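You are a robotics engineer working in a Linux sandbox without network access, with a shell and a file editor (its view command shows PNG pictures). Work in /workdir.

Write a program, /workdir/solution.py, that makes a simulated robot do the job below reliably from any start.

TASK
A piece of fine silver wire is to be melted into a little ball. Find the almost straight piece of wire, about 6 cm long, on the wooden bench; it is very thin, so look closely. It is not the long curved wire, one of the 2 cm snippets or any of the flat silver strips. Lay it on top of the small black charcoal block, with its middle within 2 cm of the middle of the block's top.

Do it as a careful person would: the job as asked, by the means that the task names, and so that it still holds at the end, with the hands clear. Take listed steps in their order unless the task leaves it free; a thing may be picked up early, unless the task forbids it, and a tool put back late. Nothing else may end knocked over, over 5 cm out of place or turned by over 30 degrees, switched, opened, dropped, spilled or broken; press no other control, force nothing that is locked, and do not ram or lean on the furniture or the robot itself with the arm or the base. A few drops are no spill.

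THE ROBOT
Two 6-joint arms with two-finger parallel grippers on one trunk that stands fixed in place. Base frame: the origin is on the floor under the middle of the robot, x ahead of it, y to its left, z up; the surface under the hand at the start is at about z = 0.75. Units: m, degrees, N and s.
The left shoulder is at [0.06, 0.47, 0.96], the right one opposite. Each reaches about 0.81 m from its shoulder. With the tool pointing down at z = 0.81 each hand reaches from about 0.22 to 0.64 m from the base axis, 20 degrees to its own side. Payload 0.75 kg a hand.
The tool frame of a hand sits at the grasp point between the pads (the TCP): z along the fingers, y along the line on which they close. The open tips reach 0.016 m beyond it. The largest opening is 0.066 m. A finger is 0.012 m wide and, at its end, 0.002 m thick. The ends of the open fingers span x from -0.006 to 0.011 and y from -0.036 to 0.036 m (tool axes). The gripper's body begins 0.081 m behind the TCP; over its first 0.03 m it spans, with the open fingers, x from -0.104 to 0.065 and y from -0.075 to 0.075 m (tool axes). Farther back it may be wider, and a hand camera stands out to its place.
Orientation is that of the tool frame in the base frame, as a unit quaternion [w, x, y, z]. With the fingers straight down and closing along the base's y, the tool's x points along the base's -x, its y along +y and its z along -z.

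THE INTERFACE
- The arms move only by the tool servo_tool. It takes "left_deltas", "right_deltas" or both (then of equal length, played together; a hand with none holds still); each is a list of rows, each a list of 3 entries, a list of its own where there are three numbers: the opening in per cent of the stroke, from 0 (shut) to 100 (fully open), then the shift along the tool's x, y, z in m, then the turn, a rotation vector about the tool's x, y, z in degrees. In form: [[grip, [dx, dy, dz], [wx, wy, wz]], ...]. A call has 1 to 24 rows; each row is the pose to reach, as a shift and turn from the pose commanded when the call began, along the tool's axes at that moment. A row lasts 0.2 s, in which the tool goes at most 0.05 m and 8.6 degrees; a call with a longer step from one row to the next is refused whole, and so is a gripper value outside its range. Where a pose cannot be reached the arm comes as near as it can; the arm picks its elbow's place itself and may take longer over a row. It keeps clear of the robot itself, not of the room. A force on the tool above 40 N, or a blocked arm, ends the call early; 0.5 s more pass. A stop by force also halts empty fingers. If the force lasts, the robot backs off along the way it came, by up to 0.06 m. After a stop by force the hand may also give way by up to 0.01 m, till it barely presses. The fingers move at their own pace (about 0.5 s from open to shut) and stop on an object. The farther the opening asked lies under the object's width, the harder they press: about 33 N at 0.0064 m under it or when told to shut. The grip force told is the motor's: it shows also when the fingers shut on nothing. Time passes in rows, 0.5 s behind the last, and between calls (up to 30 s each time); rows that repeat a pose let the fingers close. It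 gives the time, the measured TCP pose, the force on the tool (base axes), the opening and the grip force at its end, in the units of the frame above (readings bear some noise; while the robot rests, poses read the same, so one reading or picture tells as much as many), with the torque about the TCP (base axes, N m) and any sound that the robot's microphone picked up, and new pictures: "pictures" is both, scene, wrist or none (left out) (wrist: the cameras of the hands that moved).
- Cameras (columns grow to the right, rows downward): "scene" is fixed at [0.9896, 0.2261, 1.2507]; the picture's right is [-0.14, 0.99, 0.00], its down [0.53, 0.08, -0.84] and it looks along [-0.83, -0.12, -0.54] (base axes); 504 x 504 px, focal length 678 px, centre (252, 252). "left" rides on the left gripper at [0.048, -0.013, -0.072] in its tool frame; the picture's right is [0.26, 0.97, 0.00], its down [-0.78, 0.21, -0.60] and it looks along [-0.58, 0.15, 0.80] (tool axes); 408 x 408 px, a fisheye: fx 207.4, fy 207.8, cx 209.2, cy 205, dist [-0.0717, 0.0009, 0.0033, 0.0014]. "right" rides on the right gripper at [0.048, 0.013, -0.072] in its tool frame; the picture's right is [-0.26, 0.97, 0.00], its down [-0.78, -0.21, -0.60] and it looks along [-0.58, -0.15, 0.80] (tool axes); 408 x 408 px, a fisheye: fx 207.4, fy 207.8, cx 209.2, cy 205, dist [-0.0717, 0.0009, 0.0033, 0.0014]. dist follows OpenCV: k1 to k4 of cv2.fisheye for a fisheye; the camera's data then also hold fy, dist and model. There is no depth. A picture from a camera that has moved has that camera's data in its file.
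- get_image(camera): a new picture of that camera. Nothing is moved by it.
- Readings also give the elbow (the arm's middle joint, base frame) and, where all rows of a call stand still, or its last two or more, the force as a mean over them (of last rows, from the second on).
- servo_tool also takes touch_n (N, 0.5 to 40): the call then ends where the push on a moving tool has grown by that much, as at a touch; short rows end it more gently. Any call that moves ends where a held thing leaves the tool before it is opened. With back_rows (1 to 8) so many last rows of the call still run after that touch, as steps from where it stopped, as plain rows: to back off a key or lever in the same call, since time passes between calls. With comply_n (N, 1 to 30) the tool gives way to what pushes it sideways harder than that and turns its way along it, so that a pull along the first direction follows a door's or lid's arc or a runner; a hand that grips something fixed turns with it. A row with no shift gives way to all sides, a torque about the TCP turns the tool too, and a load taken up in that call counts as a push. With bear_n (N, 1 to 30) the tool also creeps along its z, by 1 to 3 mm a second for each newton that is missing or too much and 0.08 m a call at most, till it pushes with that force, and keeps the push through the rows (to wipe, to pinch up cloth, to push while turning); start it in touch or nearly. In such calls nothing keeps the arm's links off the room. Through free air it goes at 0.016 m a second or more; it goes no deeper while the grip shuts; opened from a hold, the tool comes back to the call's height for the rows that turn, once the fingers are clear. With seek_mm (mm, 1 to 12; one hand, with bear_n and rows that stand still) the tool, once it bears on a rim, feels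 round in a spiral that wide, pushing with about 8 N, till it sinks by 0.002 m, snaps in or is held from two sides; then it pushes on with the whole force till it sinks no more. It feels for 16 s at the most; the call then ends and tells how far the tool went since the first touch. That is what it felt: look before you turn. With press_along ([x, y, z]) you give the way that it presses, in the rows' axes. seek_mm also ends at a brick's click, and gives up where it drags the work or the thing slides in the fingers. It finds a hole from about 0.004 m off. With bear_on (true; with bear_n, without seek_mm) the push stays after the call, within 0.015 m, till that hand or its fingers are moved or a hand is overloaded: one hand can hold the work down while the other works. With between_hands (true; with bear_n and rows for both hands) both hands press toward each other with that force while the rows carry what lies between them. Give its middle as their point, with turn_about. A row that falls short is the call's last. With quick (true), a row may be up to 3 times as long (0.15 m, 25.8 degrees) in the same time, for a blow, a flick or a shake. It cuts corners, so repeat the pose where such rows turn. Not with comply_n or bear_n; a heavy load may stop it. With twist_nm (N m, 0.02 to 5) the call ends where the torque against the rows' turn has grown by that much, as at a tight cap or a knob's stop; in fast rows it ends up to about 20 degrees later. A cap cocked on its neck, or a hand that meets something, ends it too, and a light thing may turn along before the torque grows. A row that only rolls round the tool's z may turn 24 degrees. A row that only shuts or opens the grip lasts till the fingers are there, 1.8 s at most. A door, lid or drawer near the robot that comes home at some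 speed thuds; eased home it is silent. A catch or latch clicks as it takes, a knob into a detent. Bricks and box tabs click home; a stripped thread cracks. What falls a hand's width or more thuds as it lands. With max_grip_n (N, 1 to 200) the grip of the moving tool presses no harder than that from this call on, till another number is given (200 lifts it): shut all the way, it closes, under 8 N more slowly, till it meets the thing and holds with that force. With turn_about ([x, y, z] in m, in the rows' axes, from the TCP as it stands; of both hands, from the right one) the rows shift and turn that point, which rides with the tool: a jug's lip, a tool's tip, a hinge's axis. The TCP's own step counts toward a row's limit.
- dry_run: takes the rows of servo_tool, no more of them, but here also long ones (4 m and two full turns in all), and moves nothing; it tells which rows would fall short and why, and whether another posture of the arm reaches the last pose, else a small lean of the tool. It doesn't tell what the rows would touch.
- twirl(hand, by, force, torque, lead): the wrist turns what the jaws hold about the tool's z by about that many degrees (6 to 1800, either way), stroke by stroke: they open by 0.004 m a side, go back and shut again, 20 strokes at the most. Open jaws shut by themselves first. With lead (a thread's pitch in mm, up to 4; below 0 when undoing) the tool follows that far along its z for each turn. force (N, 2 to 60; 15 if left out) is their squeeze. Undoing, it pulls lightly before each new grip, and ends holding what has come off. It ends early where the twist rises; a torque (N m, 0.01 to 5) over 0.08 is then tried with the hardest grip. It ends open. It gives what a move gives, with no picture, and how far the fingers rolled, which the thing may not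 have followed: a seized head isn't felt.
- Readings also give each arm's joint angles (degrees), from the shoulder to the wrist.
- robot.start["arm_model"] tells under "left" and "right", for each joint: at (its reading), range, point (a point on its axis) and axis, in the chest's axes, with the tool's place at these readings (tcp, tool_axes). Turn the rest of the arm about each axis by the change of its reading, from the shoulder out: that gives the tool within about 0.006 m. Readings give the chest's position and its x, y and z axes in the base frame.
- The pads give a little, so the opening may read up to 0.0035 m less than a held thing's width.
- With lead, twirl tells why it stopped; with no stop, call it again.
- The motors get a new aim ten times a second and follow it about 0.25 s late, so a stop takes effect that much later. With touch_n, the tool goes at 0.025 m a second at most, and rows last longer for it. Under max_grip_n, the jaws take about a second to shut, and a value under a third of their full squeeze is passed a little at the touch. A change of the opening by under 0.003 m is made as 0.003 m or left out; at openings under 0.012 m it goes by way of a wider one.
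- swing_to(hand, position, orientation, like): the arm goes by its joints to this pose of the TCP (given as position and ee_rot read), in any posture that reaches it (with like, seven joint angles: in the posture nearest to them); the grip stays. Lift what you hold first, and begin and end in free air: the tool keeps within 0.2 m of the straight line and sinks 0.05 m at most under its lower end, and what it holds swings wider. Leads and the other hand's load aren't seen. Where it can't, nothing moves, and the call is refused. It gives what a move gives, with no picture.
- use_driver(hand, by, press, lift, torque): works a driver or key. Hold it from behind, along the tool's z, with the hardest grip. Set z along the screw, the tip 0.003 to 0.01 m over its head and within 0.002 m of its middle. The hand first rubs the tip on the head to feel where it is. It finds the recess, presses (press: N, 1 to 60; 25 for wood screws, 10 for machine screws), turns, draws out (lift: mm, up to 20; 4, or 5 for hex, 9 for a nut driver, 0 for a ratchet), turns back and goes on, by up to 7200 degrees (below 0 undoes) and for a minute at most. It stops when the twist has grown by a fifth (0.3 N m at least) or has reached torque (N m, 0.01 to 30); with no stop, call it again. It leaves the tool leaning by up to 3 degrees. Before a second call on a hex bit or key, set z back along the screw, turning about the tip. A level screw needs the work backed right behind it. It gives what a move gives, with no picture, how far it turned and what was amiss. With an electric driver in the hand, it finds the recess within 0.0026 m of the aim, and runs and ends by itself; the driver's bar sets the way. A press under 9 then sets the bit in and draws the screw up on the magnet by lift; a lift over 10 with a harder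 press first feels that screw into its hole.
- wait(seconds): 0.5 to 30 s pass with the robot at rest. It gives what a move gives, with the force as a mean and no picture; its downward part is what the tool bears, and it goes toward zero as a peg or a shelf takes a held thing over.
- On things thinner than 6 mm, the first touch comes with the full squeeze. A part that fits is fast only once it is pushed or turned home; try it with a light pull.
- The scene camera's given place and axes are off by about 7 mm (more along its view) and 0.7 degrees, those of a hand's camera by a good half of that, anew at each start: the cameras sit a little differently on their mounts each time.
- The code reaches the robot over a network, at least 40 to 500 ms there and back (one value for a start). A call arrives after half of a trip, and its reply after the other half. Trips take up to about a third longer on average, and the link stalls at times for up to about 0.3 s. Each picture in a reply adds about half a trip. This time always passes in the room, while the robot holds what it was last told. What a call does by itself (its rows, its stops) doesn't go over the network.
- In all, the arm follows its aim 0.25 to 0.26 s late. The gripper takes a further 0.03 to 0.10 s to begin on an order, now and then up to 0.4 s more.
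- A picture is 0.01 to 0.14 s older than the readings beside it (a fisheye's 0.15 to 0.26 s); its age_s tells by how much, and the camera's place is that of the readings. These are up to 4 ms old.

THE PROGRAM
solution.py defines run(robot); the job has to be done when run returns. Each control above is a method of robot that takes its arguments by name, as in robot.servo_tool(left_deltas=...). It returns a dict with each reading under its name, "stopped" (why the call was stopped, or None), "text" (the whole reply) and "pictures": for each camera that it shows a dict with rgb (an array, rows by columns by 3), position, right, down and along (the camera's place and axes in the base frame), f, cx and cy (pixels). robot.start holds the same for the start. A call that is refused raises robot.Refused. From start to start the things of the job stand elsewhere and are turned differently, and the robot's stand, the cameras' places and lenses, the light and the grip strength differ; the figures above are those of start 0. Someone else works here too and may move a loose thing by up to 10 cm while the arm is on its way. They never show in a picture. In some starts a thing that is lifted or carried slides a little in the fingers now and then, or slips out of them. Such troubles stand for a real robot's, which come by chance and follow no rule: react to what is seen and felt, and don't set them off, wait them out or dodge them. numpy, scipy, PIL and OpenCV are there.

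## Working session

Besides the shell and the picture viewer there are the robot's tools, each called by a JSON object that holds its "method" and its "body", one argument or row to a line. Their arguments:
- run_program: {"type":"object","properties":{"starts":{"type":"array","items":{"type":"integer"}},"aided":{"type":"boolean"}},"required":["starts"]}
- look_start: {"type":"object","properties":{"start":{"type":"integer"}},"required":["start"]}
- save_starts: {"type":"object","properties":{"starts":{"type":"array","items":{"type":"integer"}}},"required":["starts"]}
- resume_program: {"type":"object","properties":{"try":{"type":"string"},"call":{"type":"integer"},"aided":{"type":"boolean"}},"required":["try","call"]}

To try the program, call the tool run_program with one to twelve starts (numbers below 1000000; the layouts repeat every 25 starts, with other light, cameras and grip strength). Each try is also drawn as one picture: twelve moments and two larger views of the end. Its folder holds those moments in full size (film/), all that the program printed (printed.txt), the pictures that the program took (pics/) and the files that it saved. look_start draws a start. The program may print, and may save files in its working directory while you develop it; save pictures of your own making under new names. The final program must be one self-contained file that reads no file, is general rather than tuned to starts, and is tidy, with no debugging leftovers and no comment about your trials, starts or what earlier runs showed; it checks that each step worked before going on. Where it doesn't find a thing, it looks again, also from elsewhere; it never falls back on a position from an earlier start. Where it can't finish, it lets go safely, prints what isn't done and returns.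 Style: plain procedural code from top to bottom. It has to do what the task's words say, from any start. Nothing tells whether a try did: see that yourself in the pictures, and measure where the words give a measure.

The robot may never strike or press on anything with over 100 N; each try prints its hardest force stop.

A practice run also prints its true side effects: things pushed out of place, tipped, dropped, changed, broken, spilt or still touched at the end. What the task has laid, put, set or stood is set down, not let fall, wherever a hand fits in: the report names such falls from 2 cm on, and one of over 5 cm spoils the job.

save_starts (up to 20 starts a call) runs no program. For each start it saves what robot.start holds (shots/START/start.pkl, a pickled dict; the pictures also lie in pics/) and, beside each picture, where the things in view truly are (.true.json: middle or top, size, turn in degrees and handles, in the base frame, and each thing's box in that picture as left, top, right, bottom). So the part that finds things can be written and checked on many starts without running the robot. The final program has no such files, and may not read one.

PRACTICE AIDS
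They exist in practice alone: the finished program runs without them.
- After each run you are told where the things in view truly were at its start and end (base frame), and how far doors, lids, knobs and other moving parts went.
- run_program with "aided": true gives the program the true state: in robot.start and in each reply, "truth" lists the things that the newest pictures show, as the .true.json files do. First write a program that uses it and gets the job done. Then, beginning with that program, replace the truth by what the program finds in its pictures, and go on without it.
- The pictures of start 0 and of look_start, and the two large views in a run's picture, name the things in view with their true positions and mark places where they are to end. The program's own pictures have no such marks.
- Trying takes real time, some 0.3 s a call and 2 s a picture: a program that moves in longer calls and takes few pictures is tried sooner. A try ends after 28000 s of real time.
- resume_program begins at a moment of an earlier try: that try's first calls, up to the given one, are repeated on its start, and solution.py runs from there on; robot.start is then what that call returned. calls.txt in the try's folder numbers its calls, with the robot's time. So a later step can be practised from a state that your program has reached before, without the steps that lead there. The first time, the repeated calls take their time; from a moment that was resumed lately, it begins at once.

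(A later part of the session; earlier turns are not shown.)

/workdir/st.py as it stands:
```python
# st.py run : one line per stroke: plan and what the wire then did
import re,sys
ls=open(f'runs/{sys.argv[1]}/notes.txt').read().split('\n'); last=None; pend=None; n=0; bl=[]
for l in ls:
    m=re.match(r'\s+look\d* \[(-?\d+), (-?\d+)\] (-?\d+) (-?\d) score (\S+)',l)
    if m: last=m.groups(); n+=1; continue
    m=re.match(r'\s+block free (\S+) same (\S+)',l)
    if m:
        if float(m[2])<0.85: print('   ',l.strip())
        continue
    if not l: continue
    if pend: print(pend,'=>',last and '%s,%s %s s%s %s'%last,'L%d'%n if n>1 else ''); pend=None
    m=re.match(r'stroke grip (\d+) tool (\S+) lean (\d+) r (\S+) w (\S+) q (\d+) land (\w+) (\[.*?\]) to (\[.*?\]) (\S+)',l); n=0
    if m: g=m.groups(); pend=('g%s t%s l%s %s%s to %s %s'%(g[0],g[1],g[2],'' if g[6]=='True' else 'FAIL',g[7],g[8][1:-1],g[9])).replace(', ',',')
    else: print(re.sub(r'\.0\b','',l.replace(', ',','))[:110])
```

{"method": "run_program", "body": {
  "starts": [15,16,17,18,19,20,21,22,23,24,84,133]
}}

```text
start 15: the program ran to its end; ended at 258 s after 165 calls; force stops 0; side effects: none; picture: runs/061_start15/film.png
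truly, at the start (base frame, m): short silver wire middle [0.374, 0.092, 0.75], turned -90.0 degrees; charcoal block middle [0.486, 0.152, 0.76], turned -33.0 degrees; long silver offcut middle [0.38, 0.331, 0.75], turned -90.0 degrees; silver bezel strip middle [0.328, 0.304, 0.751], turned -90.0 degrees; short silver offcut middle [0.394, 0.328, 0.75], turned -90.0 degrees; first silver bezel strip bend middle [0.336, 0.286, 0.75], turned to 0.0 degrees (shut 0.0, open 80.0); second silver bezel strip bend middle [0.345, 0.27, 0.75], turned to 0.0 degrees (shut 0.0, open 80.0); brass tweezers middle [0.44, 0.321, 0.755], turned 46.0 degrees; third silver bezel strip bend middle [0.352, 0.254, 0.751], turned to 0.0 degrees (shut 0.0, open 80.0); brass tweezers arm middle [0.439, 0.327, 0.755], turned to -0.0 degrees (shut 0.0, open 4.0); soldering pick middle [0.434, 0.277, 0.754], turned 43.0 degrees; fourth silver bezel strip bend middle [0.358, 0.241, 0.752], turned to 0.0 degrees (shut 0.0, open 80.0); purple stone middle [0.466, 0.242, 0.752], turned -90.0 degrees; long silver wire middle [0.403, 0.196, 0.75], turned -90.0 degrees; silver star plate middle [0.464, 0.243, 0.75], turned -90.0 degrees; steel bench block middle [0.35, -0.2, 0.76], turned -86.0 degrees
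truly, at the end (base frame, m): short silver wire middle [0.486, 0.153, 0.77], turned 25.0 degrees; charcoal block middle [0.486, 0.152, 0.76], turned -33.0 degrees; torch gas knob middle [0.585, 0.0, 0.875], turned to 0.0 degrees (shut 0.0, open 120.0); butane blowtorch middle [0.585, 0.041, 0.821], turned -90.0 degrees; first long silver wire bend middle [0.418, 0.164, 0.75], turned to -0.0 degrees (shut 0.0, open 80.0); thin silver offcut middle [0.447, 0.186, 0.75], turned -90.0 degrees; white stone middle [0.47, 0.213, 0.751], turned -90.0 degrees; red stone middle [0.475, 0.214, 0.752], turned -60.0 degrees; silver star plate middle [0.47, 0.215, 0.75], turned -90.0 degrees; long silver wire middle [0.403, 0.196, 0.75], turned -90.0 degrees; opal stone middle [0.468, 0.237, 0.751], turned -90.0 degrees; purple stone middle [0.466, 0.242, 0.752], turned -90.0 degrees; silver star plate middle [0.464, 0.243, 0.75], turned -90.0 degrees; opal stone middle [0.468, 0.248, 0.751], turned -90.0 degrees; green stone middle [0.467, 0.251, 0.751], turned -90.0 degrees; soldering pick middle [0.434, 0.277, 0.754], turned 43.0 degrees
truly, parts that move: first silver bezel strip bend turns from 0 (shut) to 80 (open) degrees: 0 at the start, 0 to 0 on the way, 0 at the end; second silver bezel strip bend turns from 0 (shut) to 80 (open) degrees: 0 at the start, 0 to 0 on the way, 0 at the end; third silver bezel strip bend turns from 0 (shut) to 80 (open) degrees: 0 at the start, 0 to 0 on the way, 0 at the end; brass tweezers arm turns from 0 (shut) to 4 (open) degrees: -0 at the start, -0 to -0 on the way, -0 at the end; fourth silver bezel strip bend turns from 0 (shut) to 80 (open) degrees: 0 at the start, 0 to 0 on the way, 0 at the end; torch igniter button slides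 from 0 (shut) to 5 (open) mm: -0 at the start, -0 to -0 on the way, -0 at the end; torch gas knob turns from 0 (shut) to 120 (open) degrees: 0 at the start, 0 to 0 on the way, 0 at the end; second long silver wire bend turns from 0 (shut) to 80 (open) degrees: -0 at the start, -0 to -0 on the way, -0 at the end
Done: the wire lies on the charcoal block.

start 16: the program ran to its end; ended at 401 s after 221 calls; force stops 0; side effects: none; picture: runs/061_start16/film.png
truly, at the start (base frame, m): short silver wire middle [0.296, 0.211, 0.75], turned -90.0 degrees; charcoal block middle [0.511, 0.17, 0.76], turned -50.0 degrees; third long silver wire bend middle [0.394, 0.1, 0.75], turned to -0.0 degrees (shut 0.0, open 80.0); third hand jaw middle [0.58, 0.439, 0.826], turned to -0.0 degrees (shut 0.0, open 10.0); soldering block middle [0.408, 0.556, 0.786], turned -69.0 degrees; third hand arm middle [0.59, 0.401, 0.818], turned to 0.0 degrees (shut -25.0, open 50.0); brass tweezers arm middle [0.439, 0.327, 0.755], turned to -0.0 degrees (shut 0.0, open 4.0); long silver offcut middle [0.38, 0.331, 0.75], turned -90.0 degrees; short silver offcut middle [0.394, 0.328, 0.75], turned -90.0 degrees; soldering board middle [0.451, 0.565, 0.771], turned -90.0 degrees; brass tweezers middle [0.44, 0.321, 0.755], turned 46.0 degrees; first long silver wire bend middle [0.417, 0.164, 0.75], turned to -0.0 degrees (shut 0.0, open 80.0); third hand swivel middle [0.61, 0.371, 0.818], turned to 0.0 degrees (shut -80.0, open 80.0); wire rack middle [0.443, 0.577, 0.757], turned -90.0 degrees; silver bezel strip middle [0.328, 0.304, 0.751], turned -90.0 degrees; long silver wire middle [0.403, 0.196, 0.75], turned -90.0 degrees
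truly, at the end (base frame, m): short silver wire middle [0.515, 0.17, 0.77], turned -98.0 degrees; charcoal block middle [0.511, 0.17, 0.76], turned -50.0 degrees; silver star plate middle [0.47, 0.215, 0.75], turned -90.0 degrees; silver star plate middle [0.464, 0.244, 0.75], turned -90.0 degrees; silver star plate middle [0.486, 0.276, 0.75], turned -90.0 degrees; thin silver offcut middle [0.447, 0.186, 0.75], turned -90.0 degrees; soldering pick middle [0.434, 0.277, 0.754], turned 43.0 degrees; long silver wire middle [0.403, 0.196, 0.75], turned -90.0 degrees; first long silver wire bend middle [0.417, 0.164, 0.75], turned to -0.0 degrees (shut 0.0, open 80.0); brass tweezers middle [0.44, 0.321, 0.755], turned 46.0 degrees; brass tweezers arm middle [0.439, 0.327, 0.755], turned to -0.0 degrees (shut 0.0, open 4.0); third hand arm middle [0.59, 0.401, 0.818], turned to 0.0 degrees (shut -25.0, open 50.0); second long silver wire bend middle [0.415, 0.129, 0.75], turned to -0.0 degrees (shut 0.0, open 80.0); fourth silver bezel strip bend middle [0.358, 0.241, 0.752], turned to 0.0 degrees (shut 0.0, open 80.0); short silver offcut middle [0.394, 0.328, 0.75], turned -90.0 degrees; third silver bezel strip bend middle [0.352, 0.254, 0.751], turned to 0.0 degrees (shut 0.0, open 80.0)
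truly, parts that move: third long silver wire bend turns from 0 (shut) to 80 (open) degrees: -0 at the start, -0 to -0 on the way, -0 at the end; third hand jaw turns from 0 (shut) to 10 (open) degrees: -0 at the start, -0 to -0 on the way, -0 at the end; third hand arm turns from -25 (shut) to 50 (open) degrees: 0 at the start, 0 to 0 on the way, 0 at the end; brass tweezers arm turns from 0 (shut) to 4 (open) degrees: -0 at the start, -0 to -0 on the way, -0 at the end; first long silver wire bend turns from 0 (shut) to 80 (open) degrees: -0 at the start, -0 to -0 on the way, -0 at the end; third hand swivel turns from -80 (shut) to 80 (open) degrees: 0 at the start, 0 to 0 on the way, 0 at the end; first silver bezel strip bend turns from 0 (shut) to 80 (open) degrees: 0 at the start, 0 to 0 on the way, 0 at the end; second silver bezel strip bend turns from 0 (shut) to 80 (open) degrees: 0 at the start, 0 to 0 on the way, 0 at the end
Done: the wire lies on the charcoal block.

start 17: the program ran to its end; ended at 303 s after 163 calls; force stops 0; side effects: wire long was pushed out of place; picture: runs/061_start17/film.png
truly, at the start (base frame, m): short silver wire middle [0.393, 0.029, 0.751], turned -90.0 degrees; charcoal block middle [0.614, 0.194, 0.76], turned 53.0 degrees; third hand jaw middle [0.58, 0.389, 0.826], turned to -0.0 degrees (shut 0.0, open 10.0); torch igniter button middle [0.585, -0.025, 0.897], slid to -0.0 (shut 0.0, open 0.005); third hand arm middle [0.59, 0.351, 0.818], turned to 0.0 degrees (shut -25.0, open 50.0); torch gas knob middle [0.585, -0.05, 0.875], turned to 0.0 degrees (shut 0.0, open 120.0); brass tweezers arm middle [0.439, 0.277, 0.755], turned to -0.0 degrees (shut 0.0, open 4.0); short silver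 offcut middle [0.394, 0.278, 0.75], turned -90.0 degrees; long silver offcut middle [0.38, 0.281, 0.75], turned -90.0 degrees; brass tweezers middle [0.44, 0.271, 0.755], turned 46.0 degrees; soldering block middle [0.409, 0.506, 0.786], turned -69.0 degrees; third hand swivel middle [0.61, 0.321, 0.818], turned to 0.0 degrees (shut -80.0, open 80.0); silver bezel strip middle [0.328, 0.254, 0.751], turned -90.0 degrees; soldering pick middle [0.434, 0.227, 0.754], turned 43.0 degrees; soldering board middle [0.451, 0.515, 0.771], turned -90.0 degrees; first silver bezel strip bend middle [0.336, 0.236, 0.75], turned to 0.0 degrees (shut 0.0, open 80.0)
truly, at the end (base frame, m): short silver wire middle [0.616, 0.198, 0.77], turned 9.0 degrees; charcoal block middle [0.614, 0.194, 0.76], turned 53.0 degrees; third hand swivel middle [0.61, 0.321, 0.818], turned to 0.0 degrees (shut -80.0, open 80.0); lilac case lid middle [0.728, 0.146, 0.822], turned to -0.0 degrees (shut 0.0, open 105.0); third hand arm middle [0.59, 0.351, 0.818], turned to 0.0 degrees (shut -25.0, open 50.0); steel heat shield middle [0.712, 0.295, 0.785], turned -90.0 degrees; torch igniter button middle [0.585, -0.025, 0.897], slid to -0.0 (shut 0.0, open 0.005); third hand jaw middle [0.58, 0.389, 0.826], turned to -0.0 degrees (shut 0.0, open 10.0); lilac case middle [0.729, 0.146, 0.784], turned -90.0 degrees; third hand stand middle [0.611, 0.322, 0.781], turned -90.0 degrees; silver star plate middle [0.487, 0.226, 0.75], turned -90.0 degrees; silver star plate middle [0.47, 0.165, 0.75], turned -90.0 degrees; silver star plate middle [0.464, 0.193, 0.75], turned -90.0 degrees; torch gas knob middle [0.585, -0.05, 0.875], turned to 0.0 degrees (shut 0.0, open 120.0); butane blowtorch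 middle [0.585, -0.009, 0.821], turned -90.0 degrees; brass tweezers arm middle [0.439, 0.277, 0.755], turned to -0.0 degrees (shut 0.0, open 4.0)
truly, parts that move: third hand jaw turns from 0 (shut) to 10 (open) degrees: -0 at the start, -0 to -0 on the way, -0 at the end; torch igniter button slides from 0 (shut) to 5 (open) mm: -0 at the start, -0 to -0 on the way, -0 at the end; third hand arm turns from -25 (shut) to 50 (open) degrees: 0 at the start, 0 to 0 on the way, 0 at the end; torch gas knob turns from 0 (shut) to 120 (open) degrees: 0 at the start, 0 to 0 on the way, 0 at the end; brass tweezers arm turns from 0 (shut) to 4 (open) degrees: -0 at the start, -0 to -0 on the way, -0 at the end; third hand swivel turns from -80 (shut) to 80 (open) degrees: 0 at the start, 0 to 0 on the way, 0 at the end; first silver bezel strip bend turns from 0 (shut) to 80 (open) degrees: 0 at the start, 0 to 0 on the way, 0 at the end; second silver bezel strip bend turns from 0 (shut) to 80 (open) degrees: 0 at the start, 0 to 0 on the way, 0 at the end
Done: the wire lies on the charcoal block.

start 18: the program ran to its end; ended at 406 s after 253 calls; force stops 0; side effects: none; picture: runs/061_start18/film.png
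truly, at the start (base frame, m): short silver wire middle [0.448, 0.058, 0.75], turned -90.0 degrees; charcoal block middle [0.62, 0.153, 0.76], turned -93.0 degrees; soldering pick middle [0.434, 0.277, 0.754], turned 43.0 degrees; silver star plate middle [0.464, 0.244, 0.75], turned -90.0 degrees; brass tweezers middle [0.44, 0.321, 0.755], turned 46.0 degrees; silver star plate middle [0.47, 0.215, 0.75], turned -90.0 degrees; brass tweezers arm middle [0.439, 0.327, 0.755], turned to -0.0 degrees (shut 0.0, open 4.0); silver star plate middle [0.486, 0.276, 0.75], turned -90.0 degrees; thin silver offcut middle [0.447, 0.186, 0.75], turned -90.0 degrees; fourth silver bezel strip bend middle [0.358, 0.241, 0.752], turned to 0.0 degrees (shut 0.0, open 80.0); third silver bezel strip bend middle [0.352, 0.254, 0.751], turned to 0.0 degrees (shut 0.0, open 80.0); short silver offcut middle [0.394, 0.328, 0.75], turned -90.0 degrees; second silver bezel strip bend middle [0.345, 0.27, 0.75], turned to 0.0 degrees (shut 0.0, open 80.0); long silver offcut middle [0.38, 0.331, 0.75], turned -90.0 degrees; first silver bezel strip bend middle [0.336, 0.286, 0.75], turned to 0.0 degrees (shut 0.0, open 80.0); silver bezel strip middle [0.328, 0.304, 0.751], turned -90.0 degrees
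truly, at the end (base frame, m): short silver wire middle [0.496, -0.092, 0.759], turned -128.0 degrees; charcoal block middle [0.62, 0.153, 0.76], turned -93.0 degrees; torch gas knob middle [0.585, 0.0, 0.875], turned to 0.0 degrees (shut 0.0, open 120.0); torch igniter button middle [0.585, 0.025, 0.897], slid to -0.0 (shut 0.0, open 0.005); narrow silver ring middle [0.515, -0.08, 0.756], turned -90.0 degrees; blackened silver ring middle [0.51, -0.112, 0.757], turned -90.0 degrees; silver wire snippet middle [0.503, -0.036, 0.75], turned 24.0 degrees; silver wire snippet middle [0.499, -0.018, 0.75], turned 2.0 degrees; wide silver ring middle [0.56, -0.08, 0.76], turned -90.0 degrees; butane blowtorch middle [0.585, 0.041, 0.821], turned -90.0 degrees; felt tray middle [0.54, -0.13, 0.756], turned -90.0 degrees; silver ingot middle [0.56, -0.13, 0.76], turned -10.0 degrees; silver sheet middle [0.514, -0.17, 0.754], turned -84.0 degrees; silver disc middle [0.563, -0.175, 0.755], turned -90.0 degrees; steel bench block middle [0.35, -0.2, 0.76], turned -86.0 degrees; sponge middle [0.55, -0.26, 0.766]
truly, parts that move: brass tweezers arm turns from 0 (shut) to 4 (open) degrees: -0 at the start, -0 to -0 on the way, -0 at the end; fourth silver bezel strip bend turns from 0 (shut) to 80 (open) degrees: 0 at the start, 0 to 0 on the way, 0 at the end; third silver bezel strip bend turns from 0 (shut) to 80 (open) degrees: 0 at the start, 0 to 0 on the way, 0 at the end; second silver bezel strip bend turns from 0 (shut) to 80 (open) degrees: 0 at the start, 0 to 0 on the way, 0 at the end; first silver bezel strip bend turns from 0 (shut) to 80 (open) degrees: 0 at the start, 0 to 0 on the way, 0 at the end; torch igniter button slides from 0 (shut) to 5 (open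) mm: -0 at the start, -0 to -0 on the way, -0 at the end; torch gas knob turns from 0 (shut) to 120 (open) degrees: 0 at the start, 0 to 0 on the way, 0 at the end; third long silver wire bend turns from 0 (shut) to 80 (open) degrees: -0 at the start, -0 to -0 on the way, -0 at the end
Done: the wire lies on the charcoal block.

start 19: the program ran to its end; ended at 618 s after 350 calls; force stops 0; side effects: none; picture: runs/061_start19/film.png
truly, at the start (base frame, m): short silver wire middle [0.387, 0.058, 0.75], turned -90.0 degrees; charcoal block middle [0.534, 0.103, 0.76], turned -106.0 degrees; fourth silver bezel strip bend middle [0.408, 0.191, 0.752], turned to 0.0 degrees (shut 0.0, open 80.0); third silver bezel strip bend middle [0.402, 0.204, 0.751], turned to 0.0 degrees (shut 0.0, open 80.0); second silver bezel strip bend middle [0.395, 0.22, 0.75], turned to 0.0 degrees (shut 0.0, open 80.0); first silver bezel strip bend middle [0.386, 0.236, 0.75], turned to 0.0 degrees (shut 0.0, open 80.0); silver bezel strip middle [0.378, 0.254, 0.751], turned -90.0 degrees; soldering pick middle [0.484, 0.227, 0.754], turned 43.0 degrees; long silver offcut middle [0.43, 0.281, 0.75], turned -90.0 degrees; brass tweezers middle [0.49, 0.271, 0.755], turned 46.0 degrees; short silver offcut middle [0.444, 0.278, 0.75], turned -90.0 degrees; brass tweezers arm middle [0.489, 0.277, 0.755], turned to -0.0 degrees (shut 0.0, open 4.0); silver star plate middle [0.514, 0.194, 0.75], turned -90.0 degrees; thin silver offcut middle [0.497, 0.136, 0.75], turned -90.0 degrees; silver star plate middle [0.52, 0.165, 0.75], turned -90.0 degrees; silver star plate middle [0.536, 0.226, 0.75], turned -90.0 degrees
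truly, at the end (base frame, m): short silver wire middle [0.537, 0.104, 0.77], turned 104.0 degrees; charcoal block middle [0.534, 0.103, 0.76], turned -106.0 degrees; steel bench block middle [0.4, -0.25, 0.76], turned -86.0 degrees; third long silver wire bend middle [0.444, 0.05, 0.75], turned to -0.0 degrees (shut 0.0, open 80.0); blackened silver ring middle [0.56, -0.162, 0.757], turned -90.0 degrees; narrow silver ring middle [0.565, -0.13, 0.756], turned -90.0 degrees; torch igniter button middle [0.635, -0.025, 0.897], slid to -0.0 (shut 0.0, open 0.005); torch gas knob middle [0.635, -0.05, 0.875], turned to 0.0 degrees (shut 0.0, open 120.0); silver sheet middle [0.564, -0.22, 0.754], turned -84.0 degrees; felt tray middle [0.59, -0.18, 0.756], turned -90.0 degrees; butane blowtorch middle [0.635, -0.009, 0.821], turned -90.0 degrees; jewellers hammer middle [0.44, -0.369, 0.762], turned 2.0 degrees; thin silver offcut middle [0.497, 0.136, 0.75], turned -90.0 degrees; silver disc middle [0.613, -0.225, 0.755], turned -90.0 degrees; fourth silver bezel strip bend middle [0.408, 0.191, 0.752], turned to 0.0 degrees (shut 0.0, open 80.0); third silver bezel strip bend middle [0.402, 0.204, 0.751], turned to 0.0 degrees (shut 0.0, open 80.0)
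truly, parts that move: fourth silver bezel strip bend turns from 0 (shut) to 80 (open) degrees: 0 at the start, 0 to 0 on the way, 0 at the end; third silver bezel strip bend turns from 0 (shut) to 80 (open) degrees: 0 at the start, 0 to 0 on the way, 0 at the end; second silver bezel strip bend turns from 0 (shut) to 80 (open) degrees: 0 at the start, 0 to 0 on the way, 0 at the end; first silver bezel strip bend turns from 0 (shut) to 80 (open) degrees: 0 at the start, 0 to 0 on the way, 0 at the end; brass tweezers arm turns from 0 (shut) to 4 (open) degrees: -0 at the start, -0 to -0 on the way, -0 at the end; torch igniter button slides from 0 (shut) to 5 (open) mm: -0 at the start, -0 to -0 on the way, -0 at the end; torch gas knob turns from 0 (shut) to 120 (open) degrees: 0 at the start, 0 to 0 on the way, 0 at the end; third hand swivel turns from -80 (shut) to 80 (open) degrees: 0 at the start, 0 to 0 on the way, 0 at the end
Not done: the wire is not seen to lie on the block; the short wire was not found on the bench

start 20: the program ran to its end; ended at 513 s after 258 calls; force stops 0; side effects: none; picture: runs/061_start20/film.png
truly, at the start (base frame, m): short silver wire middle [0.463, 0.02, 0.75], turned -90.0 degrees; charcoal block middle [0.558, 0.109, 0.76], turned -81.0 degrees; third silver bezel strip bend middle [0.352, 0.204, 0.751], turned to 0.0 degrees (shut 0.0, open 80.0); second silver bezel strip bend middle [0.345, 0.22, 0.75], turned to 0.0 degrees (shut 0.0, open 80.0); fourth silver bezel strip bend middle [0.358, 0.191, 0.752], turned to 0.0 degrees (shut 0.0, open 80.0); first silver bezel strip bend middle [0.336, 0.236, 0.75], turned to 0.0 degrees (shut 0.0, open 80.0); silver bezel strip middle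 [0.328, 0.254, 0.751], turned -90.0 degrees; soldering pick middle [0.434, 0.227, 0.754], turned 43.0 degrees; long silver offcut middle [0.38, 0.281, 0.75], turned -90.0 degrees; brass tweezers middle [0.44, 0.271, 0.755], turned 46.0 degrees; short silver offcut middle [0.394, 0.278, 0.75], turned -90.0 degrees; brass tweezers arm middle [0.439, 0.277, 0.755], turned to -0.0 degrees (shut 0.0, open 4.0); silver star plate middle [0.464, 0.194, 0.75], turned -90.0 degrees; thin silver offcut middle [0.447, 0.136, 0.75], turned -90.0 degrees; silver star plate middle [0.47, 0.165, 0.75], turned -90.0 degrees; silver star plate middle [0.486, 0.226, 0.75], turned -90.0 degrees
truly, at the end (base frame, m): short silver wire middle [0.563, 0.106, 0.77], turned -162.0 degrees; charcoal block middle [0.558, 0.109, 0.76], turned -81.0 degrees; torch igniter button middle [0.585, -0.025, 0.897], slid to -0.0 (shut 0.0, open 0.005); torch gas knob middle [0.585, -0.05, 0.875], turned to 0.0 degrees (shut 0.0, open 120.0); butane blowtorch middle [0.585, -0.009, 0.821], turned -90.0 degrees; red stone middle [0.475, 0.164, 0.752], turned -60.0 degrees; silver star plate middle [0.47, 0.165, 0.75], turned -90.0 degrees; thin silver offcut middle [0.447, 0.136, 0.75], turned -90.0 degrees; opal stone middle [0.468, 0.187, 0.751], turned -90.0 degrees; purple stone middle [0.466, 0.193, 0.752], turned -90.0 degrees; silver star plate middle [0.464, 0.194, 0.75], turned -90.0 degrees; opal stone middle [0.468, 0.198, 0.751], turned -90.0 degrees; green stone middle [0.467, 0.201, 0.751], turned -90.0 degrees; lilac case lid middle [0.728, 0.147, 0.822], turned to -0.0 degrees (shut 0.0, open 105.0); long silver wire middle [0.403, 0.146, 0.75], turned -90.0 degrees; silver star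 plate middle [0.486, 0.226, 0.75], turned -90.0 degrees
truly, parts that move: third silver bezel strip bend turns from 0 (shut) to 80 (open) degrees: 0 at the start, 0 to 0 on the way, 0 at the end; second silver bezel strip bend turns from 0 (shut) to 80 (open) degrees: 0 at the start, 0 to 0 on the way, 0 at the end; fourth silver bezel strip bend turns from 0 (shut) to 80 (open) degrees: 0 at the start, 0 to 0 on the way, 0 at the end; first silver bezel strip bend turns from 0 (shut) to 80 (open) degrees: 0 at the start, 0 to 0 on the way, 0 at the end; brass tweezers arm turns from 0 (shut) to 4 (open) degrees: -0 at the start, -0 to -0 on the way, -0 at the end; third hand jaw turns from 0 (shut) to 10 (open) degrees: -0 at the start, -0 to -0 on the way, -0 at the end; torch igniter button slides from 0 (shut) to 5 (open) mm: -0 at the start, -0 to -0 on the way, -0 at the end; torch gas knob turns from 0 (shut) to 120 (open) degrees: 0 at the start, 0 to 0 on the way, 0 at the end
Done: the wire lies on the charcoal block.

start 21: the program ran to its end; ended at 272 s after 173 calls; force stops 0; side effects: none; picture: runs/061_start21/film.png
truly, at the start (base frame, m): short silver wire middle [0.319, 0.15, 0.75], turned -90.0 degrees; charcoal block middle [0.496, 0.111, 0.76], turned 43.0 degrees; torch igniter button middle [0.585, 0.025, 0.897], slid to -0.0 (shut 0.0, open 0.005); torch gas knob middle [0.585, 0.0, 0.875], turned to 0.0 degrees (shut 0.0, open 120.0); steel bench block middle [0.35, -0.2, 0.76], turned -86.0 degrees; narrow silver ring middle [0.515, -0.08, 0.756], turned -90.0 degrees; blackened silver ring middle [0.51, -0.112, 0.757], turned -90.0 degrees; butane blowtorch middle [0.585, 0.041, 0.821], turned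 -90.0 degrees; silver sheet middle [0.514, -0.17, 0.754], turned -84.0 degrees; wide silver ring middle [0.56, -0.08, 0.76], turned -90.0 degrees; felt tray middle [0.54, -0.13, 0.756], turned -90.0 degrees; long silver offcut middle [0.38, 0.331, 0.75], turned -90.0 degrees; short silver offcut middle [0.394, 0.328, 0.75], turned -90.0 degrees; brass tweezers arm middle [0.439, 0.327, 0.755], turned to -0.0 degrees (shut 0.0, open 4.0); brass tweezers middle [0.44, 0.321, 0.755], turned 46.0 degrees; silver ingot middle [0.56, -0.13, 0.76], turned -10.0 degrees
truly, at the end (base frame, m): short silver wire middle [0.503, 0.107, 0.77], turned 43.0 degrees; charcoal block middle [0.496, 0.111, 0.76], turned 43.0 degrees; butane blowtorch middle [0.585, 0.041, 0.821], turned -90.0 degrees; first long silver wire bend middle [0.417, 0.164, 0.75], turned to -0.0 degrees (shut 0.0, open 80.0); thin silver offcut middle [0.447, 0.186, 0.75], turned -90.0 degrees; red stone middle [0.475, 0.214, 0.752], turned -60.0 degrees; silver star plate middle [0.47, 0.215, 0.75], turned -90.0 degrees; long silver wire middle [0.403, 0.196, 0.75], turned -90.0 degrees; opal stone middle [0.468, 0.237, 0.751], turned -90.0 degrees; purple stone middle [0.466, 0.243, 0.752], turned -90.0 degrees; silver star plate middle [0.464, 0.244, 0.75], turned -90.0 degrees; opal stone middle [0.468, 0.248, 0.751], turned -90.0 degrees; green stone middle [0.467, 0.251, 0.751], turned -90.0 degrees; soldering pick middle [0.434, 0.277, 0.754], turned 43.0 degrees; silver star plate middle [0.486, 0.276, 0.75], turned -90.0 degrees; fourth silver bezel strip bend middle [0.358, 0.241, 0.752], turned to 0.0 degrees (shut 0.0, open 80.0)
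truly, parts that move: torch igniter button slides from 0 (shut) to 5 (open) mm: -0 at the start, -0 to -0 on the way, -0 at the end; torch gas knob turns from 0 (shut) to 120 (open) degrees: 0 at the start, 0 to 0 on the way, 0 at the end; brass tweezers arm turns from 0 (shut) to 4 (open) degrees: -0 at the start, -0 to -0 on the way, -0 at the end; first silver bezel strip bend turns from 0 (shut) to 80 (open) degrees: 0 at the start, 0 to 0 on the way, 0 at the end; third hand jaw turns from 0 (shut) to 10 (open) degrees: -0 at the start, -0 to -0 on the way, -0 at the end; second silver bezel strip bend turns from 0 (shut) to 80 (open) degrees: 0 at the start, 0 to 0 on the way, 0 at the end; third hand arm turns from -25 (shut) to 50 (open) degrees: 0 at the start, 0 to 0 on the way, 0 at the end; third silver bezel strip bend turns from 0 (shut) to 80 (open) degrees: 0 at the start, 0 to 0 on the way, 0 at the end
Done: the wire lies on the charcoal block.

start 22: the program crashed; ended at 765 s after 475 calls; force stops 19, the hardest at 44 N; side effects: blowtorch tipped; blowtorch was pushed out of place; torch spark was pressed out of turn; picture: runs/061_start22/film.png
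truly, at the start (base frame, m): short silver wire middle [0.514, 0.208, 0.75], turned -90.0 degrees; charcoal block middle [0.458, 0.131, 0.76], turned -42.0 degrees; long silver offcut middle [0.38, 0.331, 0.75], turned -90.0 degrees; short silver offcut middle [0.394, 0.328, 0.75], turned -90.0 degrees; silver bezel strip middle [0.328, 0.304, 0.751], turned -90.0 degrees; brass tweezers middle [0.44, 0.321, 0.755], turned 46.0 degrees; brass tweezers arm middle [0.439, 0.327, 0.755], turned to -0.0 degrees (shut 0.0, open 4.0); first silver bezel strip bend middle [0.336, 0.286, 0.75], turned to 0.0 degrees (shut 0.0, open 80.0); second silver bezel strip bend middle [0.345, 0.27, 0.75], turned to 0.0 degrees (shut 0.0, open 80.0); third silver bezel strip bend middle [0.352, 0.254, 0.751], turned to 0.0 degrees (shut 0.0, open 80.0); soldering pick middle [0.434, 0.277, 0.754], turned 43.0 degrees; fourth silver bezel strip bend middle [0.358, 0.241, 0.752], turned to 0.0 degrees (shut 0.0, open 80.0); silver star plate middle [0.487, 0.276, 0.75], turned -90.0 degrees; silver star plate middle [0.464, 0.243, 0.75], turned -90.0 degrees; third hand jaw middle [0.58, 0.439, 0.826], turned to -0.0 degrees (shut 0.0, open 10.0); steel bench block middle [0.35, -0.2, 0.76], turned -86.0 degrees
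truly, at the end (base frame, m): short silver wire middle [0.476, 0.069, 0.75], turned -103.0 degrees; charcoal block middle [0.458, 0.131, 0.76], turned -42.0 degrees; fourth silver bezel strip bend middle [0.358, 0.241, 0.752], turned to 0.0 degrees (shut 0.0, open 80.0); third silver bezel strip bend middle [0.352, 0.254, 0.751], turned to 0.0 degrees (shut 0.0, open 80.0); thin silver offcut middle [0.447, 0.186, 0.75], turned -90.0 degrees; soldering pick middle [0.434, 0.277, 0.754], turned 43.0 degrees; second silver bezel strip bend middle [0.345, 0.27, 0.75], turned to 0.0 degrees (shut 0.0, open 80.0); silver star plate middle [0.47, 0.215, 0.75], turned -90.0 degrees; first silver bezel strip bend middle [0.336, 0.286, 0.75], turned to 0.0 degrees (shut 0.0, open 80.0); silver star plate middle [0.464, 0.243, 0.75], turned -90.0 degrees; silver bezel strip middle [0.328, 0.304, 0.751], turned -90.0 degrees; brass tweezers middle [0.44, 0.321, 0.755], turned 46.0 degrees; short silver offcut middle [0.394, 0.328, 0.75], turned -90.0 degrees; long silver offcut middle [0.38, 0.331, 0.75], turned -90.0 degrees; silver star plate middle [0.487, 0.276, 0.75], turned -90.0 degrees; brass tweezers arm middle [0.439, 0.327, 0.755], turned to -0.0 degrees (shut 0.0, open 4.0)
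truly, parts that move: brass tweezers arm turns from 0 (shut) to 4 (open) degrees: -0 at the start, -0 to -0 on the way, -0 at the end; first silver bezel strip bend turns from 0 (shut) to 80 (open) degrees: 0 at the start, 0 to 0 on the way, 0 at the end; second silver bezel strip bend turns from 0 (shut) to 80 (open) degrees: 0 at the start, 0 to 0 on the way, 0 at the end; third silver bezel strip bend turns from 0 (shut) to 80 (open) degrees: 0 at the start, 0 to 0 on the way, 0 at the end; fourth silver bezel strip bend turns from 0 (shut) to 80 (open) degrees: 0 at the start, 0 to 0 on the way, 0 at the end; third hand jaw turns from 0 (shut) to 10 (open) degrees: -0 at the start, -0 to -0 on the way, -0 at the end; torch igniter button slides from 0 (shut) to 5 (open) mm: -0 at the start, -0 to 5 on the way, -0 at the end; torch gas knob turns from 0 (shut) to 120 (open) degrees: 0 at the start, 0 to 0 on the way, 0 at the end
Traceback (most recent call last):
  File "solution.py", line 1361, in run
    try: real_run(Spy(robot))
         ~~~~~~~~^^^^^^^^^^^^
  File "solution.py", line 1325, in run
    do_job(robot)
    ~~~~~~^^^^^^^
  File "solution.py", line 1314, in do_job
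    wire = slide_to_edge(robot, wire or search_wire(robot))
                                        ~~~~~~~~~~~^^^^^^^
  File "solution.py", line 974, in search_wire
    survey(robot, np.array(offset))
    ~~~~~~^^^^^^^^^^^^^^^^^^^^^^^^^
  File "solution.py", line 932, in survey
    note('survey', len(views), 'block', mm(block['at']), block['heading'], round(block['score'], 2), 'torch', mm(bench['torch']), 'edge', mm(bench['edge']['at'][0]))  # dev
                                                                                                              ~~^^^^^^^^^^^^^^^^
  File "solution.py", line 1339, in mm
    def mm(v): return np.round(np.array(v)*1000).astype(int).tolist()
                               ~~~~~~~~~~~^~~~~
TypeError: unsupported operand type(s) for *: 'NoneType' and 'int'

start 23: the program ran to its end; ended at 526 s after 336 calls; force stops 0; side effects: none; picture: runs/061_start23/film.png
truly, at the start (base frame, m): charcoal block middle [0.593, 0.112, 0.76], turned -93.0 degrees; steel bench block middle [0.4, -0.25, 0.76], turned -86.0 degrees; second silver bezel strip bend middle [0.395, 0.219, 0.75], turned to 0.0 degrees (shut 0.0, open 80.0); third silver bezel strip bend middle [0.402, 0.204, 0.751], turned to 0.0 degrees (shut 0.0, open 80.0); fourth silver bezel strip bend middle [0.408, 0.191, 0.752], turned to 0.0 degrees (shut 0.0, open 80.0); first silver bezel strip bend middle [0.386, 0.236, 0.75], turned to 0.0 degrees (shut 0.0, open 80.0); silver bezel strip middle [0.378, 0.254, 0.751], turned -90.0 degrees; soldering pick middle [0.484, 0.227, 0.754], turned 43.0 degrees; long silver offcut middle [0.43, 0.281, 0.75], turned -90.0 degrees; short silver offcut middle [0.444, 0.278, 0.75], turned -90.0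 degrees; brass tweezers middle [0.49, 0.271, 0.755], turned 46.0 degrees; torch igniter button middle [0.635, -0.025, 0.897], slid to -0.0 (shut 0.0, open 0.005); torch gas knob middle [0.635, -0.05, 0.875], turned to 0.0 degrees (shut 0.0, open 120.0); brass tweezers arm middle [0.489, 0.277, 0.755], turned to -0.0 degrees (shut 0.0, open 4.0); blackened silver ring middle [0.56, -0.162, 0.757], turned -90.0 degrees; thin silver offcut middle [0.497, 0.136, 0.75], turned -90.0 degrees
truly, at the end (base frame, m): short silver wire middle [0.592, 0.115, 0.77], turned 56.0 degrees; charcoal block middle [0.593, 0.112, 0.76], turned -93.0 degrees; silver bezel strip middle [0.378, 0.254, 0.751], turned -90.0 degrees; first silver bezel strip bend middle [0.386, 0.236, 0.75], turned to 0.0 degrees (shut 0.0, open 80.0); second silver bezel strip bend middle [0.395, 0.219, 0.75], turned to 0.0 degrees (shut 0.0, open 80.0); third silver bezel strip bend middle [0.402, 0.204, 0.751], turned to 0.0 degrees (shut 0.0, open 80.0); fourth silver bezel strip bend middle [0.408, 0.191, 0.752], turned to 0.0 degrees (shut 0.0, open 80.0); long silver offcut middle [0.43, 0.281, 0.75], turned -90.0 degrees; short silver offcut middle [0.444, 0.278, 0.75], turned -90.0 degrees; soldering pick middle [0.484, 0.227, 0.754], turned 43.0 degrees; brass tweezers middle [0.49, 0.271, 0.755], turned 46.0 degrees; brass tweezers arm middle [0.489, 0.277, 0.755], turned to -0.0 degrees (shut 0.0, open 4.0); silver star plate middle [0.514, 0.193, 0.75], turned -90.0 degrees; thin silver offcut middle [0.497, 0.136, 0.75], turned -90.0 degrees; silver star plate middle [0.537, 0.226, 0.75], turned -90.0 degrees; silver star plate middle [0.52, 0.165, 0.75], turned -90.0 degrees
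truly, parts that move: second silver bezel strip bend turns from 0 (shut) to 80 (open) degrees: 0 at the start, 0 to 0 on the way, 0 at the end; third silver bezel strip bend turns from 0 (shut) to 80 (open) degrees: 0 at the start, 0 to 0 on the way, 0 at the end; fourth silver bezel strip bend turns from 0 (shut) to 80 (open) degrees: 0 at the start, 0 to 0 on the way, 0 at the end; first silver bezel strip bend turns from 0 (shut) to 80 (open) degrees: 0 at the start, 0 to 0 on the way, 0 at the end; torch igniter button slides from 0 (shut) to 5 (open) mm: -0 at the start, -0 to -0 on the way, -0 at the end; torch gas knob turns from 0 (shut) to 120 (open) degrees: 0 at the start, 0 to 0 on the way, 0 at the end; brass tweezers arm turns from 0 (shut) to 4 (open) degrees: -0 at the start, -0 to -0 on the way, -0 at the end; lilac case lid turns from 0 (shut) to 105 (open) degrees: -0 at the start, -0 to -0 on the way, -0 at the end
Not done: the wire is not seen to lie on the block; the short wire was not found on the bench

start 24: the program ran to its end; ended at 272 s after 157 calls; force stops 0; side effects: none; picture: runs/061_start24/film.png
truly, at the start (base frame, m): short silver wire middle [0.35, 0.096, 0.75], turned -90.0 degrees; charcoal block middle [0.496, 0.032, 0.76], turned 116.0 degrees; torch gas knob middle [0.585, -0.05, 0.875], turned to 0.0 degrees (shut 0.0, open 120.0); torch igniter button middle [0.585, -0.025, 0.897], slid to -0.0 (shut 0.0, open 0.005); narrow silver ring middle [0.515, -0.13, 0.756], turned -90.0 degrees; blackened silver ring middle [0.51, -0.162, 0.757], turned -90.0 degrees; butane blowtorch middle [0.585, -0.009, 0.821], turned -90.0 degrees; wide silver ring middle [0.56, -0.13, 0.76], turned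 -90.0 degrees; second silver bezel strip bend middle [0.345, 0.22, 0.75], turned to 0.0 degrees (shut 0.0, open 80.0); first silver bezel strip bend middle [0.336, 0.236, 0.75], turned to 0.0 degrees (shut 0.0, open 80.0); third silver bezel strip bend middle [0.352, 0.204, 0.751], turned to 0.0 degrees (shut 0.0, open 80.0); fourth silver bezel strip bend middle [0.358, 0.191, 0.752], turned to 0.0 degrees (shut 0.0, open 80.0); silver bezel strip middle [0.328, 0.254, 0.751], turned -90.0 degrees; felt tray middle [0.54, -0.18, 0.756], turned -90.0 degrees; steel bench block middle [0.35, -0.25, 0.76], turned -86.0 degrees; soldering pick middle [0.434, 0.227, 0.754], turned 43.0 degrees
truly, at the end (base frame, m): short silver wire middle [0.495, 0.031, 0.769], turned 26.0 degrees; charcoal block middle [0.496, 0.032, 0.76], turned 116.0 degrees; torch igniter button middle [0.585, -0.025, 0.897], slid to -0.0 (shut 0.0, open 0.005); torch gas knob middle [0.585, -0.05, 0.875], turned to 0.0 degrees (shut 0.0, open 120.0); butane blowtorch middle [0.585, -0.009, 0.821], turned -90.0 degrees; second long silver wire bend middle [0.415, 0.079, 0.75], turned to -0.0 degrees (shut 0.0, open 80.0); first long silver wire bend middle [0.418, 0.114, 0.75], turned to -0.0 degrees (shut 0.0, open 80.0); thin silver offcut middle [0.447, 0.136, 0.75], turned -90.0 degrees; long silver wire middle [0.403, 0.146, 0.75], turned -90.0 degrees; silver star plate middle [0.47, 0.165, 0.75], turned -90.0 degrees; narrow silver ring middle [0.515, -0.13, 0.756], turned -90.0 degrees; silver star plate middle [0.464, 0.193, 0.75], turned -90.0 degrees; wide silver ring middle [0.56, -0.13, 0.76], turned -90.0 degrees; blackened silver ring middle [0.51, -0.162, 0.757], turned -90.0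 degrees; soldering pick middle [0.434, 0.227, 0.754], turned 43.0 degrees; fourth silver bezel strip bend middle [0.358, 0.191, 0.752], turned to 0.0 degrees (shut 0.0, open 80.0)
truly, parts that move: torch gas knob turns from 0 (shut) to 120 (open) degrees: 0 at the start, 0 to 0 on the way, 0 at the end; torch igniter button slides from 0 (shut) to 5 (open) mm: -0 at the start, -0 to -0 on the way, -0 at the end; second silver bezel strip bend turns from 0 (shut) to 80 (open) degrees: 0 at the start, 0 to 0 on the way, 0 at the end; first silver bezel strip bend turns from 0 (shut) to 80 (open) degrees: 0 at the start, 0 to 0 on the way, 0 at the end; third silver bezel strip bend turns from 0 (shut) to 80 (open) degrees: 0 at the start, 0 to 0 on the way, 0 at the end; fourth silver bezel strip bend turns from 0 (shut) to 80 (open) degrees: 0 at the start, 0 to 0 on the way, 0 at the end; brass tweezers arm turns from 0 (shut) to 4 (open) degrees: -0 at the start, -0 to -0 on the way, -0 at the end; third hand jaw turns from 0 (shut) to 10 (open) degrees: -0 at the start, -0 to -0 on the way, -0 at the end
Done: the wire lies on the charcoal block.

start 84: the program ran to its end; ended at 627 s after 336 calls; force stops 4, the hardest at 40 N; side effects: wire short was dropped, not set down; picture: runs/061_start84/film.png
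truly, at the start (base frame, m): short silver wire middle [0.52, 0.036, 0.75], turned -90.0 degrees; charcoal block middle [0.595, 0.082, 0.76], turned -176.0 degrees; third hand arm middle [0.59, 0.351, 0.818], turned to 0.0 degrees (shut -25.0, open 50.0); third hand jaw middle [0.58, 0.389, 0.826], turned to -0.0 degrees (shut 0.0, open 10.0); third hand swivel middle [0.61, 0.321, 0.818], turned to 0.0 degrees (shut -80.0, open 80.0); brass tweezers arm middle [0.439, 0.277, 0.755], turned to -0.0 degrees (shut 0.0, open 4.0); brass tweezers middle [0.44, 0.271, 0.755], turned 46.0 degrees; silver star plate middle [0.486, 0.226, 0.75], turned -90.0 degrees; short silver offcut middle [0.394, 0.278, 0.75], turned -90.0 degrees; soldering pick middle [0.434, 0.227, 0.754], turned 43.0 degrees; long silver offcut middle [0.38, 0.281, 0.75], turned -90.0 degrees; silver star plate middle [0.464, 0.194, 0.75], turned -90.0 degrees; third hand stand middle [0.61, 0.322, 0.781], turned -90.0 degrees; silver star plate middle [0.47, 0.165, 0.75], turned -90.0 degrees; torch igniter button middle [0.585, -0.025, 0.897], slid to -0.0 (shut 0.0, open 0.005); torch gas knob middle [0.585, -0.05, 0.875], turned to 0.0 degrees (shut 0.0, open 120.0)
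truly, at the end (base frame, m): charcoal block middle [0.595, 0.082, 0.76], turned -176.0 degrees; torch igniter button middle [0.587, -0.024, 0.897], slid to -0.0 (shut 0.0, open 0.005); thin silver offcut middle [0.447, 0.136, 0.75], turned -90.0 degrees; silver star plate middle [0.47, 0.165, 0.75], turned -90.0 degrees; first long silver wire bend middle [0.417, 0.114, 0.75], turned to -0.0 degrees (shut 0.0, open 80.0); long silver wire middle [0.403, 0.146, 0.75], turned -90.0 degrees; silver star plate middle [0.464, 0.194, 0.75], turned -90.0 degrees; second long silver wire bend middle [0.415, 0.079, 0.75], turned to -0.0 degrees (shut 0.0, open 80.0); soldering pick middle [0.434, 0.227, 0.754], turned 43.0 degrees; torch gas knob middle [0.585, -0.049, 0.875], turned to 0.0 degrees (shut 0.0, open 120.0); silver star plate middle [0.486, 0.226, 0.75], turned -90.0 degrees; third long silver wire bend middle [0.394, 0.05, 0.75], turned to -0.0 degrees (shut 0.0, open 80.0); fourth silver bezel strip bend middle [0.358, 0.191, 0.752], turned to 0.0 degrees (shut 0.0, open 80.0); butane blowtorch middle [0.588, -0.008, 0.821], turned -94.0 degrees; brass tweezers middle [0.44, 0.271, 0.755], turned 46.0 degrees; third silver bezel strip bend middle [0.352, 0.204, 0.751], turned to 0.0 degrees (shut 0.0, open 80.0)
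truly, parts that move: third hand arm turns from -25 (shut) to 50 (open) degrees: 0 at the start, 0 to 0 on the way, 0 at the end; third hand jaw turns from 0 (shut) to 10 (open) degrees: -0 at the start, -0 to -0 on the way, -0 at the end; third hand swivel turns from -80 (shut) to 80 (open) degrees: 0 at the start, 0 to 0 on the way, 0 at the end; brass tweezers arm turns from 0 (shut) to 4 (open) degrees: -0 at the start, -0 to -0 on the way, -0 at the end; torch igniter button slides from 0 (shut) to 5 (open) mm: -0 at the start, -0 to -0 on the way, -0 at the end; torch gas knob turns from 0 (shut) to 120 (open) degrees: 0 at the start, 0 to 0 on the way, 0 at the end; first silver bezel strip bend turns from 0 (shut) to 80 (open) degrees: 0 at the start, 0 to 0 on the way, 0 at the end; second silver bezel strip bend turns from 0 (shut) to 80 (open) degrees: 0 at the start, 0 to 0 on the way, 0 at the end
Not done: the wire is not seen to lie on the block; the short wire was not found on the bench

start 133: the program ran to its end; ended at 729 s after 364 calls; force stops 0; side effects: none; picture: runs/061_start133/film.png
truly, at the start (base frame, m): charcoal block middle [0.606, 0.094, 0.76], turned -169.0 degrees; torch igniter button middle [0.585, -0.075, 0.897], slid to -0.0 (shut 0.0, open 0.005); torch gas knob middle [0.585, -0.1, 0.875], turned to 0.0 degrees (shut 0.0, open 120.0); butane blowtorch middle [0.585, -0.059, 0.821], turned -90.0 degrees; narrow silver ring middle [0.515, -0.18, 0.756], turned -90.0 degrees; blackened silver ring middle [0.51, -0.212, 0.757], turned -90.0 degrees; silver bezel strip middle [0.328, 0.204, 0.751], turned -90.0 degrees; long silver offcut middle [0.38, 0.231, 0.75], turned -90.0 degrees;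 first silver bezel strip bend middle [0.336, 0.186, 0.75], turned to 0.0 degrees (shut 0.0, open 80.0); short silver offcut middle [0.394, 0.228, 0.75], turned -90.0 degrees; fourth silver bezel strip bend middle [0.358, 0.141, 0.752], turned to 0.0 degrees (shut 0.0, open 80.0); second silver bezel strip bend middle [0.345, 0.17, 0.75], turned to 0.0 degrees (shut 0.0, open 80.0); steel bench block middle [0.35, -0.3, 0.76], turned -86.0 degrees; brass tweezers middle [0.44, 0.221, 0.755], turned 46.0 degrees; third silver bezel strip bend middle [0.352, 0.154, 0.751], turned to 0.0 degrees (shut 0.0, open 80.0); brass tweezers arm middle [0.439, 0.227, 0.755], turned to -0.0 degrees (shut 0.0, open 4.0)
truly, at the end (base frame, m): short silver wire middle [0.611, 0.088, 0.77], turned -134.0 degrees; charcoal block middle [0.606, 0.094, 0.76], turned -169.0 degrees; torch igniter button middle [0.585, -0.075, 0.897], slid to -0.0 (shut 0.0, open 0.005); torch gas knob middle [0.585, -0.1, 0.875], turned to 0.0 degrees (shut 0.0, open 120.0); lilac case lid middle [0.728, 0.096, 0.822], turned to -0.0 degrees (shut 0.0, open 105.0); butane blowtorch middle [0.585, -0.059, 0.821], turned -90.0 degrees; red stone middle [0.475, 0.114, 0.752], turned -60.0 degrees; silver star plate middle [0.47, 0.115, 0.75], turned -90.0 degrees; lilac case middle [0.729, 0.096, 0.784], turned -90.0 degrees; third hand swivel middle [0.61, 0.271, 0.818], turned to 0.0 degrees (shut -80.0, open 80.0); opal stone middle [0.468, 0.137, 0.751], turned -90.0 degrees; purple stone middle [0.466, 0.142, 0.752], turned -90.0 degrees; silver star plate middle [0.464, 0.143, 0.75], turned -90.0 degrees; thin silver offcut middle [0.447, 0.086, 0.75], turned -90.0 degrees; silver star plate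 middle [0.487, 0.176, 0.75], turned -90.0 degrees; third hand arm middle [0.59, 0.301, 0.818], turned to 0.0 degrees (shut -25.0, open 50.0)
truly, parts that move: torch igniter button slides from 0 (shut) to 5 (open) mm: -0 at the start, -0 to -0 on the way, -0 at the end; torch gas knob turns from 0 (shut) to 120 (open) degrees: 0 at the start, 0 to 0 on the way, 0 at the end; first silver bezel strip bend turns from 0 (shut) to 80 (open) degrees: 0 at the start, 0 to 0 on the way, 0 at the end; fourth silver bezel strip bend turns from 0 (shut) to 80 (open) degrees: 0 at the start, 0 to 0 on the way, 0 at the end; second silver bezel strip bend turns from 0 (shut) to 80 (open) degrees: 0 at the start, 0 to 0 on the way, 0 at the end; third silver bezel strip bend turns from 0 (shut) to 80 (open) degrees: 0 at the start, 0 to 0 on the way, 0 at the end; brass tweezers arm turns from 0 (shut) to 4 (open) degrees: -0 at the start, -0 to -0 on the way, -0 at the end; third hand jaw turns from 0 (shut) to 10 (open) degrees: -0 at the start, -0 to -0 on the way, -0 at the end
Done: the wire lies on the charcoal block.
```

```bash
cd /workdir; for s in 18 17; do echo "== $s"; python3 st.py 061_start$s | cut -c1-100; done
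```

```text
== 18
tips [ 3.5 -3.7 12.5] 0.1
survey 8 block [510,-82,750] 50 0.38 torch [586,25,750] edge 252
guesses 0.52[452,48] 0.38[431,-90] 0.32[452,340] 0.21[481,-145]
g0 t22 l8 [1,0,2] to 440,74 -67 => 447,64 -66 s1 0.67 
g0 t24 l7 [-2,-1,3] to 436,88 -66 => 436,87 -68 s1 0.72 
g52 t-158 l0 [2,1,3] to 436,87 -90 => 434,82 -90 s1 0.61 L2
g52 t179 l1 [2,2,3] to 431,79 -116 => 429,83 -111 s1 0.56 
g52 t-21 l1 [-1,1,3] to 415,69 -120 => 417,70 -124 s1 0.61 
g52 t-34 l0 [0,1,3] to 391,42 -142 => 390,42 -142 s1 0.61 
g52 t-52 l1 [0,4,3] to 390,42 -171 => 384,36 -158 s1 0.57 
g52 t-68 l1 [-2,1,2] to 367,36 -180 => 363,35 -176 s1 0.70 
g52 t-86 l1 [0,1,2] to 319,36 -180 => 320,36 -178 s1 0.75 
g52 t-88 l1 FAIL[-3,3,9] to 283,36 -180 => 320,36 -178 s1 0.72 
g52 t-89 l1 [0,1,2] to 283,36 -180 => 284,35 -178 s1 0.76 
g0 t-88 l1 [-1,1,2] to 262,34 -178 => 262,39 -177 s1 0.59 
pinch 0 4.9 None
gripped [0,-1,-7] overhang 19
  in hand 0.50 change [0,6,0] -8 at [322,41,789] None
lay strain 10.5
  in hand 0.57 change [8,2,0] -4 at [519,-75,826] None
  block seen 0.68 [9,-1,0]
tool -133 31 block [510,-82,750] None
down [-5,4,45] None
loose 0.004 None
laid 0.35 [-16,0,0] None None
  block seen 0.68 [-11,0,0]
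== 17
tips [ 6.1 -2.8 15.6] 0.5
survey 8 block [611,191,750] 50 0.49 torch [577,-22,750] edge 245
guesses 0.72[388,23] 0.46[684,135] 0.39[445,123] 0.38[415,-97]
g0 t23 l16 [0,0,1] to 397,2 -67 => 394,8 -66 s1 0.91 
g52 t-156 l0 [0,1,1] to 386,14 -50 => 387,17 -41 s1 0.94 
g52 t-131 l0 [1,0,1] to 352,36 -30 => 355,36 -30 s1 0.87 
g52 t-119 l0 [1,1,1] to 330,48 -9 => 330,51 -15 s1 0.89 
g52 t-105 l0 [1,0,1] to 289,51 0 => 300,55 -1 s1 0.86 
g52 t-91 l1 [1,0,1] to 274,54 0 => 276,56 -1 s1 0.76 
g0 t-91 l0 [-1,-1,1] to 255,57 -1 => 253,61 -1 s1 0.61 
pinch 0 0.1 None
pinch 0.0003 0.1 None
pinch 0 25.7 None
gripped [-1,0,-12] overhang 21
  in hand 0.67 change [-1,-1,0] 6 at [311,61,793] None
lay strain 1.2
  in hand 0.62 change [0,0,1] 2 at [607,189,796] None
  block seen 0.83 [-1,1,0]
tool -158 19 block [611,191,750] None
down [0,0,0] None
loose 0.0039 None
laid 0.58 [9,-17,0] None None
  block seen 0.82 [1,-1,0]
laid 0.55 [2,1,0] None None
  block seen 0.76 [0,0,0]
```

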